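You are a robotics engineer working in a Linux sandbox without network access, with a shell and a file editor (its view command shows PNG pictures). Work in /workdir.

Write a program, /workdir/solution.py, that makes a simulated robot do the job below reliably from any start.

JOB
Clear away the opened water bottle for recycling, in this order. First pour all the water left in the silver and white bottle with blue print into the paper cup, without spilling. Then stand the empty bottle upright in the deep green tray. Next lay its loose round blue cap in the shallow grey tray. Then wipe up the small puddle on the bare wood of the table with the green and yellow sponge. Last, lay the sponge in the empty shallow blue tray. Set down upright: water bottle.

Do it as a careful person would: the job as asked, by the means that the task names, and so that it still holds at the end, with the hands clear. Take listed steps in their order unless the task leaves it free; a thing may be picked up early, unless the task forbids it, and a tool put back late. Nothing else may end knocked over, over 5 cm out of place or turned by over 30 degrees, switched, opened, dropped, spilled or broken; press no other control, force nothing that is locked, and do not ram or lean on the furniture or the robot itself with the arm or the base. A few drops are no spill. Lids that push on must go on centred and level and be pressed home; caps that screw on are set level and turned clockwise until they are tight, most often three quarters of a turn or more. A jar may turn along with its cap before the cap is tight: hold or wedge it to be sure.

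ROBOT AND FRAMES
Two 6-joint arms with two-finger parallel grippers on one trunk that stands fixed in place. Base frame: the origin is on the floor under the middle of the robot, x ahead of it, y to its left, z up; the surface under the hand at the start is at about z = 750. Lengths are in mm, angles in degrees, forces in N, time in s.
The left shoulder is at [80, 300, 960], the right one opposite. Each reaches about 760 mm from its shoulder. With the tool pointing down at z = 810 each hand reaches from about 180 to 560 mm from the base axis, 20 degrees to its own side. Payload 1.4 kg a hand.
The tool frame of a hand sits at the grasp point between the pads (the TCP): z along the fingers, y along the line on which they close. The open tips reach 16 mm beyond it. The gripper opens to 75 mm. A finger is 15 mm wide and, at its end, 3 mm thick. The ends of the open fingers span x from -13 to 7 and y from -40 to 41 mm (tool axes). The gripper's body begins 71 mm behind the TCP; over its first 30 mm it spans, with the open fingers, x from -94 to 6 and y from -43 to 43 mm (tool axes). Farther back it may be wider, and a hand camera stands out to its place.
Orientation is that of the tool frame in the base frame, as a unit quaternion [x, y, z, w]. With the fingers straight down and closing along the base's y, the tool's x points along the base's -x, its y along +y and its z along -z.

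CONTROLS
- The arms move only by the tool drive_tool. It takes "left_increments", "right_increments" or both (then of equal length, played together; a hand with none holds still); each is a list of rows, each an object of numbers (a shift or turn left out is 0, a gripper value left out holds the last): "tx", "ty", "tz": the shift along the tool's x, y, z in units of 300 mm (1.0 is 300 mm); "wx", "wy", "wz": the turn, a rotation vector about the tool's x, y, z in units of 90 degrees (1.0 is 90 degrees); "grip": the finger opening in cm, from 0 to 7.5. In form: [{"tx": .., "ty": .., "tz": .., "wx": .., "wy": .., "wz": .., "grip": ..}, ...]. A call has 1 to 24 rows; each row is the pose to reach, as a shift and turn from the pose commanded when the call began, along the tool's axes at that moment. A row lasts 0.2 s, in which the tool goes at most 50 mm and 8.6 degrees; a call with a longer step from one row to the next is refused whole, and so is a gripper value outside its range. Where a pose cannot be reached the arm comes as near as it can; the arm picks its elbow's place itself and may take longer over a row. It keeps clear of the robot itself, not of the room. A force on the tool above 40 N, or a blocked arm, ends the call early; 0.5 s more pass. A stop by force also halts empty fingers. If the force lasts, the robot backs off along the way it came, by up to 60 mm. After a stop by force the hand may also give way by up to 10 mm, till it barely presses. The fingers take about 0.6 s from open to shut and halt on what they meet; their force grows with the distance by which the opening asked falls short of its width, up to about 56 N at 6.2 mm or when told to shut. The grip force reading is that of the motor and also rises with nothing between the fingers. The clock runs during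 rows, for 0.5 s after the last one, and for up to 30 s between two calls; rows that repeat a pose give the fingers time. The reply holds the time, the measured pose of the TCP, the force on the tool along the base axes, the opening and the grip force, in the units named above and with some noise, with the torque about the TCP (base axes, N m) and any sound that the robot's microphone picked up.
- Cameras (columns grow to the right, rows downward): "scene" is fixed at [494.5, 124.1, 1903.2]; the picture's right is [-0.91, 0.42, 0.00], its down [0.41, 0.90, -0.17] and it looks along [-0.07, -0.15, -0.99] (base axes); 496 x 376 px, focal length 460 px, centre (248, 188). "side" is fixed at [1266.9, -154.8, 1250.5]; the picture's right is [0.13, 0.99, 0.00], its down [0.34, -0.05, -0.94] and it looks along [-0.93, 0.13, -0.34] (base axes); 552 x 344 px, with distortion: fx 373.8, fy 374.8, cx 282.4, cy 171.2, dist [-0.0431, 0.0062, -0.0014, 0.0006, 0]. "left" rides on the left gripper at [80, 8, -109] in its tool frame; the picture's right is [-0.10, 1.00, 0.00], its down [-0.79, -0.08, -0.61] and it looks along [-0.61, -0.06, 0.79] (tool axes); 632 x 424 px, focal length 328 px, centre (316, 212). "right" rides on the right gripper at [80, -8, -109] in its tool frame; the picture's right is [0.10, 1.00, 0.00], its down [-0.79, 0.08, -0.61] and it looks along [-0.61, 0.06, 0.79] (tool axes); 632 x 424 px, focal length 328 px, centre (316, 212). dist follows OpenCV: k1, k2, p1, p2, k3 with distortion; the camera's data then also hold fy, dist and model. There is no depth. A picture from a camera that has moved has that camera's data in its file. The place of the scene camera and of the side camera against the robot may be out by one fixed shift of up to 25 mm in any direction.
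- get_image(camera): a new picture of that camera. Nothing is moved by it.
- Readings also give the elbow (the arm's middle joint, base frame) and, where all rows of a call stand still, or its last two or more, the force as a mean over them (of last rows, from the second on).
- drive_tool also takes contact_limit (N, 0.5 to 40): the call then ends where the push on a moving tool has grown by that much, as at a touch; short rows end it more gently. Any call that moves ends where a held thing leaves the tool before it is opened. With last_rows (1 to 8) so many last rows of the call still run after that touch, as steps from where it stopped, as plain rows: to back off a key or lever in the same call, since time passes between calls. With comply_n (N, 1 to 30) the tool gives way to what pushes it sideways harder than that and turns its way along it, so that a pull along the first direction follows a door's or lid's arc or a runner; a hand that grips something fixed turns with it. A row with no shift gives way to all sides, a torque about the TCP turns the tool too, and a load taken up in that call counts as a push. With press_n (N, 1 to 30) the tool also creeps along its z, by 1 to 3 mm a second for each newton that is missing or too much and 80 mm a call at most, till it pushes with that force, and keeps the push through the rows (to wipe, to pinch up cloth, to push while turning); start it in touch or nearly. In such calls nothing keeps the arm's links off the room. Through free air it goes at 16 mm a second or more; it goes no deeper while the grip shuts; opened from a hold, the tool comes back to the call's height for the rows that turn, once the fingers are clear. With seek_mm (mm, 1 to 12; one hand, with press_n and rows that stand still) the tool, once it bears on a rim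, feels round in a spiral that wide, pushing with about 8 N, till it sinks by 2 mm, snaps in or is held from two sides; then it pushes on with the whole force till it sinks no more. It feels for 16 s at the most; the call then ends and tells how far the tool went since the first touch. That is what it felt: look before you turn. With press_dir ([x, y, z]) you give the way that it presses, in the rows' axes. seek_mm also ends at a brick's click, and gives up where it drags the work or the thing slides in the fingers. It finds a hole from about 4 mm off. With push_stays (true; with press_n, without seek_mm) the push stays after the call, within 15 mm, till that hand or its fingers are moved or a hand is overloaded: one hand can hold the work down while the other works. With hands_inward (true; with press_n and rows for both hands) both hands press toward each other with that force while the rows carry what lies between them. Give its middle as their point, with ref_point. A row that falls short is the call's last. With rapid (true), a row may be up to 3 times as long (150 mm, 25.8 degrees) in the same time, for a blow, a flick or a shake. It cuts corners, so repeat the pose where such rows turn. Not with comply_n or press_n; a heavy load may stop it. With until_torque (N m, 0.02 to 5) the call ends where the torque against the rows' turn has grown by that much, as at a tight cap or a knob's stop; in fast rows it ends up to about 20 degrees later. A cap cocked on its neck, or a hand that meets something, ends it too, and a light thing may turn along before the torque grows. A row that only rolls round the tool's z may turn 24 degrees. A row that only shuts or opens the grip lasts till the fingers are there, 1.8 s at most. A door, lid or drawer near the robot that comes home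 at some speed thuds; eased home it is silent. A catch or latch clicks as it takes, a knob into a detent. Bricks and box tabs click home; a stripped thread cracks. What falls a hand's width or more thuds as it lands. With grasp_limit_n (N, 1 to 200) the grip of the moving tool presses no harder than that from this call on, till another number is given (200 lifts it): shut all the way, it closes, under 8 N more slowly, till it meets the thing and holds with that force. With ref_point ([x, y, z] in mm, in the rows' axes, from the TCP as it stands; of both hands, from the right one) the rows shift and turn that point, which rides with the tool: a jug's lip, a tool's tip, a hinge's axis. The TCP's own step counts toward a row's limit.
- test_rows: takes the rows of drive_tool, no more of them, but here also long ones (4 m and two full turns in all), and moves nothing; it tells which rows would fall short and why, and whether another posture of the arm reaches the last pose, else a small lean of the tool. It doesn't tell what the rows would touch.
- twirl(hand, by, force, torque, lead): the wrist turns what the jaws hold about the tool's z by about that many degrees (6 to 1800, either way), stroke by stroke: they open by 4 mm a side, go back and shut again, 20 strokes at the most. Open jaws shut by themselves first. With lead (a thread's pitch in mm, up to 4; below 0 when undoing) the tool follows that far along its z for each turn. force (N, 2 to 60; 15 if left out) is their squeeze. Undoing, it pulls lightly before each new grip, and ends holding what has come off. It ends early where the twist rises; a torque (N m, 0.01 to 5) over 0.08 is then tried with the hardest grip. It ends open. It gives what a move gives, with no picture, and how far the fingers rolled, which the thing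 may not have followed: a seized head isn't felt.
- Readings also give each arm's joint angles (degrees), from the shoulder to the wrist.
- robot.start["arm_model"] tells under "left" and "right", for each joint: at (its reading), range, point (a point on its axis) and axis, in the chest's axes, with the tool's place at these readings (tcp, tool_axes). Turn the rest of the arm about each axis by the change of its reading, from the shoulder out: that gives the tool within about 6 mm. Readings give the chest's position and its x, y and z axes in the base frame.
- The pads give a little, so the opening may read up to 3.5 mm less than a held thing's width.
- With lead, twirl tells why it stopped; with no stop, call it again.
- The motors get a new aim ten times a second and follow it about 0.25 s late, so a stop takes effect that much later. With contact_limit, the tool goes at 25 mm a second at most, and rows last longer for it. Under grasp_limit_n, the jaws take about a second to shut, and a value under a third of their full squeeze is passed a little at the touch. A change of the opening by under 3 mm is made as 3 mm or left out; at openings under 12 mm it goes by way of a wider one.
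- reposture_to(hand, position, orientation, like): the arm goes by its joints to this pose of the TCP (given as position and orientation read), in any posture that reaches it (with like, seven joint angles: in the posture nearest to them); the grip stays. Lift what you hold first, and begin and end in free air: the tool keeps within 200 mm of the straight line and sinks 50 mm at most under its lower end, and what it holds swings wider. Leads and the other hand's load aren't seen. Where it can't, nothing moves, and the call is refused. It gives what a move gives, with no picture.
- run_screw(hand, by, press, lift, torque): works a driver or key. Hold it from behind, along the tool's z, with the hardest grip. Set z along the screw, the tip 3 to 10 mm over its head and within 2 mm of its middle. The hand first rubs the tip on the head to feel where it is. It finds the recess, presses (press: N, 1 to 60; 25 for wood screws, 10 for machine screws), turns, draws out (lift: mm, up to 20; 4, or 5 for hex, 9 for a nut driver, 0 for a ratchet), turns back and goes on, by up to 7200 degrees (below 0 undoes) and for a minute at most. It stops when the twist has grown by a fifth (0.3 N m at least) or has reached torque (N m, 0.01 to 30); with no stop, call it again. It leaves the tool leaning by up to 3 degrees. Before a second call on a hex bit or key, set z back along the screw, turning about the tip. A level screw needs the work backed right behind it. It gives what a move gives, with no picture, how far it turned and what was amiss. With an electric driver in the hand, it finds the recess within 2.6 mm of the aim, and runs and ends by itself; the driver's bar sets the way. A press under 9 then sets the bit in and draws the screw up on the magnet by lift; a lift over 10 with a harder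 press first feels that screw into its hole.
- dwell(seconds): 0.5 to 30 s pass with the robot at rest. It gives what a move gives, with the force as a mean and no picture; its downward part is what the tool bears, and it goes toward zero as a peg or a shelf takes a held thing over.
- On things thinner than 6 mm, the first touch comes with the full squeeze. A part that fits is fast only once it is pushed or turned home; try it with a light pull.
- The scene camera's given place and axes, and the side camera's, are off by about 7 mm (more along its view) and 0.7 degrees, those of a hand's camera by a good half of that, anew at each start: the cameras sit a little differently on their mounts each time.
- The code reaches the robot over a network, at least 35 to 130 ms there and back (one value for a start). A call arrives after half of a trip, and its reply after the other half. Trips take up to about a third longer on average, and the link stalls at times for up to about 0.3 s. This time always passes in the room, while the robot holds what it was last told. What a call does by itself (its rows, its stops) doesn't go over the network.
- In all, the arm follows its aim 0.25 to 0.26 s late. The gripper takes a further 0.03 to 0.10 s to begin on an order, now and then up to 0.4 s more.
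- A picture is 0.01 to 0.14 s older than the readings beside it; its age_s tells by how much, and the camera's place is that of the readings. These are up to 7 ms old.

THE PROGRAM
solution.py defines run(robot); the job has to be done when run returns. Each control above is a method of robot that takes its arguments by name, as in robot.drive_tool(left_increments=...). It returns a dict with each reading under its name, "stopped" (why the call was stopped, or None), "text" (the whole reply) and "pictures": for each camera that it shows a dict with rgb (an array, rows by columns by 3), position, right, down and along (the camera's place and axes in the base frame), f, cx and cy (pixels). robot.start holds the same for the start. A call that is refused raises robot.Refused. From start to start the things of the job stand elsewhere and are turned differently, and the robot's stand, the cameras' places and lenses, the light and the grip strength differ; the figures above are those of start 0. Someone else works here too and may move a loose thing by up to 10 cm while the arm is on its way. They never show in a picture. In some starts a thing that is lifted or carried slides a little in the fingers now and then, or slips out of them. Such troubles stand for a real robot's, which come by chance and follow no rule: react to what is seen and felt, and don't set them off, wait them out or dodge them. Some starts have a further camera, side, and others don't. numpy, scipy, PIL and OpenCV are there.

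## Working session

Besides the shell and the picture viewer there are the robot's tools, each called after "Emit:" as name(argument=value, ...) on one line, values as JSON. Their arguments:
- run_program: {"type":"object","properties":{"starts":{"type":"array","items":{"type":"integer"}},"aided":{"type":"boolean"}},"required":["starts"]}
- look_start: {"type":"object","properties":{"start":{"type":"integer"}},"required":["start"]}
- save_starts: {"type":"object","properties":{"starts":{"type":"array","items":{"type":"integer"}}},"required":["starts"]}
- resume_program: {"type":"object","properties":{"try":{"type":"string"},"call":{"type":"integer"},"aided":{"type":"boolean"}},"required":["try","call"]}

Start 0 reads:
time_s: 0.0
left_position: [393.1, 297.9, 889.6]
left_orientation: [0.005, 1.0, -0.004, -0.009]
left_wrist_force: [-0.8, -0.3, 0.2]
left_torque: [-0.02, 0.03, 0.03]
left_grip_width: 75.0
left_finger_force: 0.0
left_joint angles: [0.2, 26.6, 0.0, 92.5, 61.9, 89.6, -0.4]
left_elbow: [197.9, 299.0, 1196.0]
right_position: [398.4, -297.8, 884.4]
right_orientation: [-0.004, 1.0, 0.004, 0.002]
right_wrist_force: [-0.3, 0.4, -1.0]
right_torque: [-0.02, -0.03, -0.02]
right_grip_width: 75.0
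right_finger_force: 0.0
right_joint angles: [0.2, 26.8, 0.0, 93.2, 59.7, 89.6, -0.2]
right_elbow: [199.0, -299.1, 1196.0]
chest position: [-0.0, -0.1, 959.9]
chest axes: [[1.0, 0.0, 0.0], [0.0, 1.0, 0.0], [0.0, 0.0, 1.0]]
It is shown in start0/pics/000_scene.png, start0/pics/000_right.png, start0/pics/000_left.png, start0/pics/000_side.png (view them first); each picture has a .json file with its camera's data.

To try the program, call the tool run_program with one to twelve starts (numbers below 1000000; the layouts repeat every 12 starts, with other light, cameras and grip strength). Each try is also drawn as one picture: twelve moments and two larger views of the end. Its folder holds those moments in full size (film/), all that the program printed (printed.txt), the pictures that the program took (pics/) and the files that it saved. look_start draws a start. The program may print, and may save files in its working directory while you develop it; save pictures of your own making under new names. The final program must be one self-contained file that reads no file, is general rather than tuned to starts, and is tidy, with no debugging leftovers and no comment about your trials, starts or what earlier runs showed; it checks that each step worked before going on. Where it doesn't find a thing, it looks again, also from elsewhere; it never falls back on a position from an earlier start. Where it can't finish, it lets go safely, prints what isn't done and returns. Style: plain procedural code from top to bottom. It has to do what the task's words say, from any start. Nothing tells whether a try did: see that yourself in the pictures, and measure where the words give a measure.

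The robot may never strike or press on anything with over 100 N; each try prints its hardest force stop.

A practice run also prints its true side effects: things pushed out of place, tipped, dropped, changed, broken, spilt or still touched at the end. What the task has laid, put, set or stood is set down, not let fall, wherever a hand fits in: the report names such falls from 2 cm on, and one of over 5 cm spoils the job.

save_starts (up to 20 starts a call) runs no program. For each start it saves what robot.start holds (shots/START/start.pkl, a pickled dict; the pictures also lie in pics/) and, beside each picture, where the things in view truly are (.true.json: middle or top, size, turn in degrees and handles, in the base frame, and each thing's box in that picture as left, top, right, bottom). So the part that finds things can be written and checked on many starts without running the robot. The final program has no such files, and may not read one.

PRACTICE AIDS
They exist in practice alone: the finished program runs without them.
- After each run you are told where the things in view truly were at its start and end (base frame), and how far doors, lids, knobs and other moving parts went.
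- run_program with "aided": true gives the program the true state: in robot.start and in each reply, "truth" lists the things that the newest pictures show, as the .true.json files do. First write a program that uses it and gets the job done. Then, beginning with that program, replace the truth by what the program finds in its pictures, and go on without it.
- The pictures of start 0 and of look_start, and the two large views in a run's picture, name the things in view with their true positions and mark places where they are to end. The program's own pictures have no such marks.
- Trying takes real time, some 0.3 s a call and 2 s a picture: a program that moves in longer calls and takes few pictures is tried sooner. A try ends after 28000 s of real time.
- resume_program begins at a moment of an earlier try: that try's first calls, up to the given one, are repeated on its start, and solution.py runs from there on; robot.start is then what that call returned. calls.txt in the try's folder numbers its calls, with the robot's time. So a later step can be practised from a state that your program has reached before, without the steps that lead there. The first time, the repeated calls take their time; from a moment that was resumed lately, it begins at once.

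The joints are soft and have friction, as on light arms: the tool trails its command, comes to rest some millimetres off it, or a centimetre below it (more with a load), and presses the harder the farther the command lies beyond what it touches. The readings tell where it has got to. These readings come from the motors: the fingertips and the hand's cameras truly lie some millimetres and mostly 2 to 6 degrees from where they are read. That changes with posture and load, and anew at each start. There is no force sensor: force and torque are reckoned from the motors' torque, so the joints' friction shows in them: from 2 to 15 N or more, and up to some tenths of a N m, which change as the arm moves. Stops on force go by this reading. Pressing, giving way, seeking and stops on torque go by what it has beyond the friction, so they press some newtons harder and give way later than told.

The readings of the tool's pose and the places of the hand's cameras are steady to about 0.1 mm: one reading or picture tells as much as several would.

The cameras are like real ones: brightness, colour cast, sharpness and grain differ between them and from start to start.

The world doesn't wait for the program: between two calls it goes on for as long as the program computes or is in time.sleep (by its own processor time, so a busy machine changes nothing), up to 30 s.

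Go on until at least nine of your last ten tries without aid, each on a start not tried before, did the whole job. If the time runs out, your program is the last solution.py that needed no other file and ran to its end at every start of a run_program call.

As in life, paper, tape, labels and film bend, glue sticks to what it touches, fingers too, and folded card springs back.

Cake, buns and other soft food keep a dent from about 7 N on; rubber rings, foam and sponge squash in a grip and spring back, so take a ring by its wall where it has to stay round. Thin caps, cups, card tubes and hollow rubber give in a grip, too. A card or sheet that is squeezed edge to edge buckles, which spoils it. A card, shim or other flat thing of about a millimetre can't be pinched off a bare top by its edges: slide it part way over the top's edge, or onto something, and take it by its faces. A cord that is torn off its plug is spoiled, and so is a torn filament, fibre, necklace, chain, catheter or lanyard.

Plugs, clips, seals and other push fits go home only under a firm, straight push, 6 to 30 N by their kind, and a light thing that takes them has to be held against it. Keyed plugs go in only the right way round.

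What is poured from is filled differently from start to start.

```bash
cd /workdir && ls -laR . | head -50 && for f in start0/pics/*.json; do echo $f; cat $f; echo; done; python3 -c "import sys, numpy, scipy, cv2, PIL; print(sys.version, numpy.__version__, scipy.__version__, cv2.__version__, PIL.__version__)"; nproc; free -g
```

```text
.:
total 16
drwxr-xr-x  4 agent agent 4096 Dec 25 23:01 .
drwxr-xr-x 22 root  root  4096 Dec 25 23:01 ..
drwxr-xr-x  2 agent agent 4096 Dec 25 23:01 pics
drwxr-xr-x  3 agent agent 4096 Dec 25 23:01 start0

./pics:
total 8
drwxr-xr-x 2 agent agent 4096 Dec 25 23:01 .
drwxr-xr-x 4 agent agent 4096 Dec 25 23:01 ..

./start0:
total 12
drwxr-xr-x 3 agent agent 4096 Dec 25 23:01 .
drwxr-xr-x 4 agent agent 4096 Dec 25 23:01 ..
drwxr-xr-x 2 agent agent 4096 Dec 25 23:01 pics

./start0/pics:
total 1372
drwxr-xr-x 2 agent agent   4096 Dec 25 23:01 .
drwxr-xr-x 3 agent agent   4096 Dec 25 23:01 ..
-rw-r--r-- 1 agent agent    195 Jan  1  1970 000_left.json
-rw-r--r-- 1 agent agent 361143 Jan  1  1970 000_left.png
-rw-r--r-- 1 agent agent    194 Jan  1  1970 000_right.json
-rw-r--r-- 1 agent agent 389626 Jan  1  1970 000_right.png
-rw-r--r-- 1 agent agent    196 Jan  1  1970 000_scene.json
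-rw-r--r-- 1 agent agent 328953 Jan  1  1970 000_scene.png
-rw-r--r-- 1 agent agent    275 Jan  1  1970 000_side.json
-rw-r--r-- 1 agent agent 290508 Jan  1  1970 000_side.png
start0/pics/000_left.json
{"position": [314.9, 307.0, 998.8], "right": [0.1076, 0.9942, -0.0073], "down": [0.797, -0.0819, 0.5985], "along": [0.5943, -0.0703, -0.8011], "f": 328.3, "cx": 316.0, "cy": 212.0, "age_s": 0.04}
start0/pics/000_right.json
{"position": [319.6, -306.8, 993.5], "right": [-0.1053, 0.9945, 0.0074], "down": [0.7839, 0.0785, 0.616], "along": [0.6119, 0.0706, -0.7878], "f": 328.3, "cx": 316.0, "cy": 212.0, "age_s": 0.04}
start0/pics/000_scene.json
{"position": [494.5, 124.1, 1903.2], "right": [-0.9092, 0.4163, 0.0], "down": [0.4105, 0.8966, -0.1664], "along": [-0.0693, -0.1513, -0.9861], "f": 460.1, "cx": 248.0, "cy": 188.0, "age_s": 0.107}
start0/pics/000_side.json
{"position": [1266.9, -154.8, 1250.5], "right": [0.1334, 0.9911, 0.0], "down": [0.3417, -0.046, -0.9387], "along": [-0.9303, 0.1252, -0.3447], "f": 373.8, "cx": 282.4, "cy": 171.2, "fy": 374.8, "dist": [-0.0431, 0.0062, -0.0014, 0.0006, 0], "model": "radial", "age_s": 0.068}
3.13.15 (main, Aug  5 2026, 12:25:43) [GCC 15.3.0] 2.3.5 1.16.1 4.12.0 12.3.0
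2
               total        used        free      shared  buff/cache   available
Mem:               3           0           3           0           0           3
Swap:              0           0           0
```

View /workdir/start0/pics/000_scene.png

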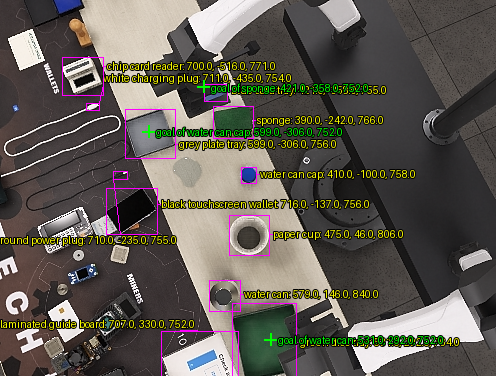

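View /workdir/start0/pics/000_right.png

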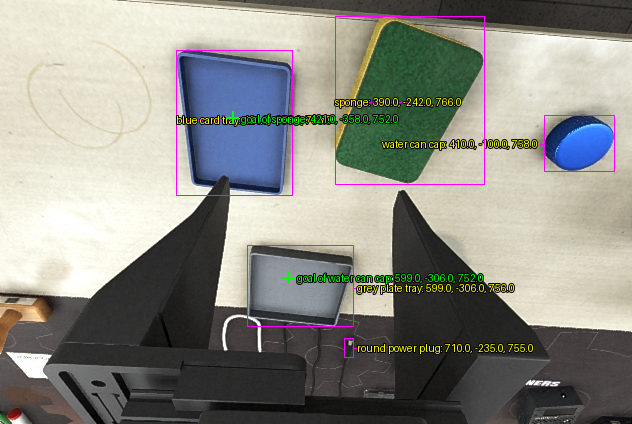

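View /workdir/start0/pics/000_left.png

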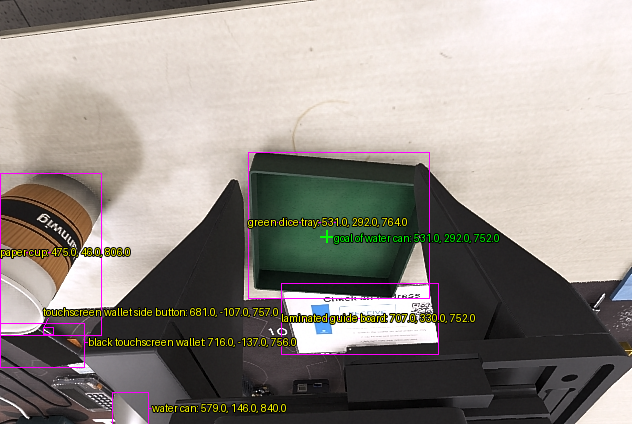

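View /workdir/start0/pics/000_side.png

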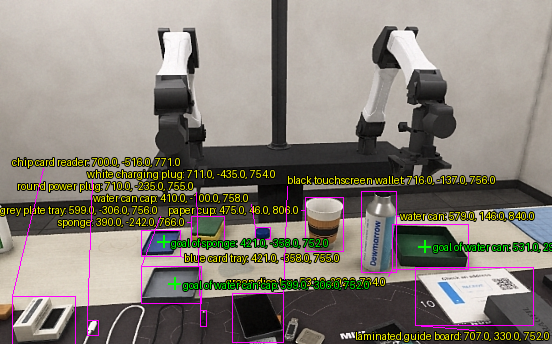

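Emit:
save_starts(starts=[0,1,2,3,4,5,6,7,8,9,10,11,12,13,14,15,16,17,18,19])

```text
shots/0: start.pkl, pics/000_scene.true.json, pics/000_right.true.json, pics/000_left.true.json, pics/000_side.true.json
shots/1: start.pkl, pics/000_scene.true.json, pics/000_right.true.json, pics/000_left.true.json, pics/000_side.true.json
shots/2: start.pkl, pics/000_scene.true.json, pics/000_right.true.json, pics/000_left.true.json, pics/000_side.true.json
shots/3: start.pkl, pics/000_scene.true.json, pics/000_right.true.json, pics/000_left.true.json, pics/000_side.true.json
shots/4: start.pkl, pics/000_scene.true.json, pics/000_right.true.json, pics/000_left.true.json, pics/000_side.true.json
shots/5: start.pkl, pics/000_scene.true.json, pics/000_right.true.json, pics/000_left.true.json, pics/000_side.true.json
shots/6: start.pkl, pics/000_scene.true.json, pics/000_right.true.json, pics/000_left.true.json, pics/000_side.true.json
shots/7: start.pkl, pics/000_scene.true.json, pics/000_right.true.json, pics/000_left.true.json, pics/000_side.true.json
shots/8: start.pkl, pics/000_scene.true.json, pics/000_right.true.json, pics/000_left.true.json, pics/000_side.true.json
shots/9: start.pkl, pics/000_scene.true.json, pics/000_right.true.json, pics/000_left.true.json, pics/000_side.true.json
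shots/10: start.pkl, pics/000_scene.true.json, pics/000_right.true.json, pics/000_left.true.json, pics/000_side.true.json
shots/11: start.pkl, pics/000_scene.true.json, pics/000_right.true.json, pics/000_left.true.json, pics/000_side.true.json
shots/12: start.pkl, pics/000_scene.true.json, pics/000_right.true.json, pics/000_left.true.json, pics/000_side.true.json
shots/13: start.pkl, pics/000_scene.true.json, pics/000_right.true.json, pics/000_left.true.json, pics/000_side.true.json
shots/14: start.pkl, pics/000_scene.true.json, pics/000_right.true.json, pics/000_left.true.json, pics/000_side.true.json
shots/15: start.pkl, pics/000_scene.true.json, pics/000_right.true.json, pics/000_left.true.json, pics/000_side.true.json
shots/16: start.pkl, pics/000_scene.true.json, pics/000_right.true.json, pics/000_left.true.json, pics/000_side.true.json
shots/17: start.pkl, pics/000_scene.true.json, pics/000_right.true.json, pics/000_left.true.json, pics/000_side.true.json
shots/18: start.pkl, pics/000_scene.true.json, pics/000_right.true.json, pics/000_left.true.json, pics/000_side.true.json
shots/19: start.pkl, pics/000_scene.true.json, pics/000_right.true.json, pics/000_left.true.json, pics/000_side.true.json
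```

```bash
cd /workdir && ls shots/0 shots/0/pics && cat shots/0/pics/000_scene.true.json && python3 -c "
import pickle, pprint
d=pickle.load(open('shots/0/start.pkl','rb'))
for k,v in d.items():
    if k=='pictures':
        for c,p in v.items(): print(c,{kk:(vv.shape if kk=='rgb' else vv) for kk,vv in p.items()})
    else: print(k, end=': '); pprint.pprint(v, width=200)
"
```

```text
shots/0:
pics
start.pkl

shots/0/pics:
000_left.json
000_left.png
000_left.true.json
000_right.json
000_right.png
000_right.true.json
000_scene.json
000_scene.png
000_scene.true.json
000_side.json
000_side.png
000_side.true.json
{"time_s": 0.0, "things": [{"name": "water can", "centre": [579.0, 146.0, 840.0], "size": [63.0, 62.0, 180.0], "yaw": -147.0, "tilt": 0, "foot_top_z": [750.0, 930.0], "box": [209, 280, 240, 311]}, {"name": "paper cup", "centre": [475.0, 46.0, 806.0], "size": [90.0, 88.0, 112.0], "yaw": -175.0, "tilt": 0, "foot_top_z": [750.0, 862.0], "box": [229, 215, 269, 255]}, {"name": "green dice tray", "top": [531.0, 292.0, 752.0], "size": [144.0, 144.0], "yaw": -11.0}, {"name": "water can cap", "centre": [410.0, -100.0, 758.0], "size": [40.0, 39.0, 16.0], "yaw": -90.0, "tilt": 0, "foot_top_z": [750.0, 766.0], "box": [241, 167, 256, 183]}, {"name": "grey plate tray", "top": [599.0, -306.0, 752.0], "size": [98.0, 98.0], "yaw": -94.0}, {"name": "sponge", "centre": [390.0, -242.0, 766.0], "corners": [[440.0, -223.0, 753.0], [353.0, -203.0, 753.0], [340.0, -261.0, 767.0], [427.0, -281.0, 779.0]], "top_z": 782.0, "box": [213, 106, 253, 138]}, {"name": "blue card tray", "top": [421.0, -358.0, 752.0], "size": [98.0, 70.0], "yaw": 177.0}, {"name": "blue card tray", "centre": [421.0, -358.0, 755.0], "size": [76.0, 104.0, 10.0], "yaw": 87.0, "tilt": 0, "foot_top_z": [750.0, 760.0], "box":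 [204, 84, 227, 101]}, {"name": "green dice tray", "centre": [531.0, 292.0, 764.0], "size": [150.0, 150.0, 28.0], "yaw": -101.0, "tilt": 0, "foot_top_z": [750.0, 778.0], "box": [232, 303, 296, 376]}, {"name": "grey plate tray", "centre": [599.0, -306.0, 756.0], "size": [104.0, 104.0, 12.0], "yaw": 176.0, "tilt": 0, "foot_top_z": [750.0, 763.0], "box": [125, 109, 175, 158]}, {"name": "round power plug", "centre": [710.0, -235.0, 755.0], "size": [9.0, 9.0, 37.0], "yaw": 90.0, "tilt": 90, "foot_top_z": [751.0, 760.0], "box": [113, 171, 127, 179]}, {"name": "laminated guide board", "centre": [707.0, 330.0, 752.0], "size": [155.0, 217.0, 2.0], "yaw": 180.0, "tilt": 0, "foot_top_z": [751.0, 752.0], "box": [161, 331, 238, 376]}, {"name": "touchscreen wallet side button", "centre": [681.0, -107.0, 757.0], "handles": [[681.0, -107.0, 757.0]], "moves": "slides", "axis": [0.19, -0.98, 0.0], "now": -0.0, "shut_open": [0.0, 0.0]}, {"name": "white charging plug", "centre": [711.0, -435.0, 754.0], "size": [11.0, 6.0, 34.0], "yaw": 90.0, "tilt": 90, "foot_top_z": [750.0, 757.0], "box": [86, 103, 99, 110]}, {"name": "black touchscreen wallet", "centre": [716.0, -137.0, 756.0], "size": [109.0, 69.0, 11.0], "yaw": -169.0, "tilt": 0, "foot_top_z": [751.0, 762.0], "box": [106, 188, 157, 234]}, {"name": "chip card reader", "centre": [700.0, -516.0, 771.0], "size": [76.0, 68.0, 40.0], "yaw": -180.0, "tilt": 0, "foot_top_z": [751.0, 791.0], "box": [62, 57, 103, 95]}]}stopped: None
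text: ('time_s: 0.0\n'
 'left_position: [393.1, 297.9, 889.6]\n'
 'left_orientation: [0.005, 1.0, -0.004, -0.009]\n'
 'left_wrist_force: [-0.8, -0.3, 0.2]\n'
 'left_torque: [-0.02, 0.03, 0.03]\n'
 'left_grip_width: 75.0\n'
 'left_finger_force: 0.0\n'
 'left_joint angles: [0.2, 26.6, 0.0, 92.5, 61.9, 89.6, -0.4]\n'
 'left_elbow: [197.9, 299.0, 1196.0]\n'
 'right_position: [398.4, -297.8, 884.4]\n'
 'right_orientation: [-0.004, 1.0, 0.004, 0.002]\n'
 'right_wrist_force: [-0.3, 0.4, -1.0]\n'
 'right_torque: [-0.02, -0.03, -0.02]\n'
 'right_grip_width: 75.0\n'
 'right_finger_force: 0.0\n'
 'right_joint angles: [0.2, 26.8, 0.0, 93.2, 59.7, 89.6, -0.2]\n'
 'right_elbow: [199.0, -299.1, 1196.0]\n'
 'chest position: [-0.0, -0.1, 959.9]\n'
 'chest axes: [[1.0, 0.0, 0.0], [0.0, 1.0, 0.0], [0.0, 0.0, 1.0]]')
time_s: 0.0
left_position: [393.1, 297.9, 889.6]
left_orientation: [0.005, 1.0, -0.004, -0.009]
left_wrist_force: [-0.8, -0.3, 0.2]
left_torque: [-0.02, 0.03, 0.03]
left_grip_width: 75.0
left_finger_force: 0.0
left_joint angles: [0.2, 26.6, 0.0, 92.5, 61.9, 89.6, -0.4]
left_elbow: [197.9, 299.0, 1196.0]
right_position: [398.4, -297.8, 884.4]
right_orientation: [-0.004, 1.0, 0.004, 0.002]
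right_wrist_force: [-0.3, 0.4, -1.0]
right_torque: [-0.02, -0.03, -0.02]
right_grip_width: 75.0
right_finger_force: 0.0
right_joint angles: [0.2, 26.8, 0.0, 93.2, 59.7, 89.6, -0.2]
right_elbow: [199.0, -299.1, 1196.0]
chest position: [-0.0, -0.1, 959.9]
chest axes: [[1.0, 0.0, 0.0], [0.0, 1.0, 0.0], [0.0, 0.0, 1.0]]
scene {'position': array([ 494.5,  124.1, 1903.2]), 'right': array([-0.9092,  0.4163,  0.    ]), 'down': array([ 0.4105,  0.8966, -0.1664]), 'along': array([-0.0693, -0.1513, -0.9861]), 'f': 460.1, 'cx': 248.0, 'cy': 188.0, 'age_s': 0.107, 'rgb': (376, 496, 3)}
right {'position': array([ 319.6, -306.8,  993.5]), 'right': array([-0.1053,  0.9945,  0.0074]), 'down': array([0.7839, 0.0785, 0.616 ]), 'along': array([ 0.6119,  0.0706, -0.7878]), 'f': 328.3, 'cx': 316.0, 'cy': 212.0, 'age_s': 0.04, 'rgb': (424, 632, 3)}
left {'position': array([314.9, 307. , 998.8]), 'right': array([ 0.1076,  0.9942, -0.0073]), 'down': array([ 0.797 , -0.0819,  0.5985]), 'along': array([ 0.5943, -0.0703, -0.8011]), 'f': 328.3, 'cx': 316.0, 'cy': 212.0, 'age_s': 0.04, 'rgb': (424, 632, 3)}
side {'position': array([1266.9, -154.8, 1250.5]), 'right': array([0.1334, 0.9911, 0.    ]), 'down': array([ 0.3417, -0.046 , -0.9387]), 'along': array([-0.9303,  0.1252, -0.3447]), 'f': 373.8, 'cx': 282.4, 'cy': 171.2, 'fy': 374.8, 'dist': array([-0.0431,  0.0062, -0.0014,  0.0006,  0.    ]), 'model': 'radial', 'age_s': 0.068, 'rgb': (344, 552, 3)}
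arm_model: {'left': {'at': [0.22, 26.62, 0.0, 92.51, 61.9, 89.61, -0.35],
          'axis': [[0.0, 0.0, -1.0], [0.0039, 1.0, 0.0], [0.0, 0.0, 0.0], [0.0039, 1.0, 0.0], [0.0039, 1.0, 0.0], [0.9998, -0.0039, -0.0179], [0.0179, 0.0067, 0.9998]],
          'point': [[60.0, 300.0, -40.9], [80.0, 299.9, 0.0], [80.0, 299.9, 0.0], [198.3, 299.4, 236.0], [441.5, 298.5, 169.2], [479.7, 298.4, 94.5], [439.5, 298.3, 59.9]],
          'range': [[-148.0, 173.0], [-88.0, 118.0], [0.0, 0.0], [2.0, 175.0], [-88.0, 88.0], [2.0, 178.0], [-118.0, 118.0]],
          'slides': [False, False, False, False, False, False, False],
          'tcp': [393.2, 297.8, -70.3],
          'tool_axes': [[-0.9998, 0.01, 0.0179], [0.0099, 0.9999, -0.0069], [-0.0179, -0.0067, -0.9998]]},
 'right': {'at': [0.24, 26.83, 0.0, 93.23, 59.7, 89.63, -0.24],
           'axis': [[0.0, 0.0, 1.0], [-0.0042, 1.0, 0.0], [0.0, 0.0, 0.0], [-0.0042, 1.0, 0.0], [-0.0042, 1.0, 0.0], [-1.0, -0.0042, -0.004], [0.004, 0.0064, -1.0]],
           'point': [[60.0, -300.0, -40.9], [80.0, -299.9, 0.0], [80.0, -299.9, 0.0], [199.2, -299.4, 235.6], [441.3, -298.4, 164.8], [481.1, -298.2, 90.9], [441.7, -298.2, 55.5]],
           'range': [[-148.0, 173.0], [-88.0, 118.0], [0.0, 0.0], [2.0, 175.0], [-88.0, 88.0], [2.0, 178.0], [-118.0, 118.0]],
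           'slides': [False, False, False, False, False, False, False],
           'tcp': [398.2, -297.7, -75.7],
           'tool_axes': [[-1.0, -0.0084, -0.0041], [-0.0084, 0.9999, 0.0064], [0.004, 0.0064, -1.0]]}}
```

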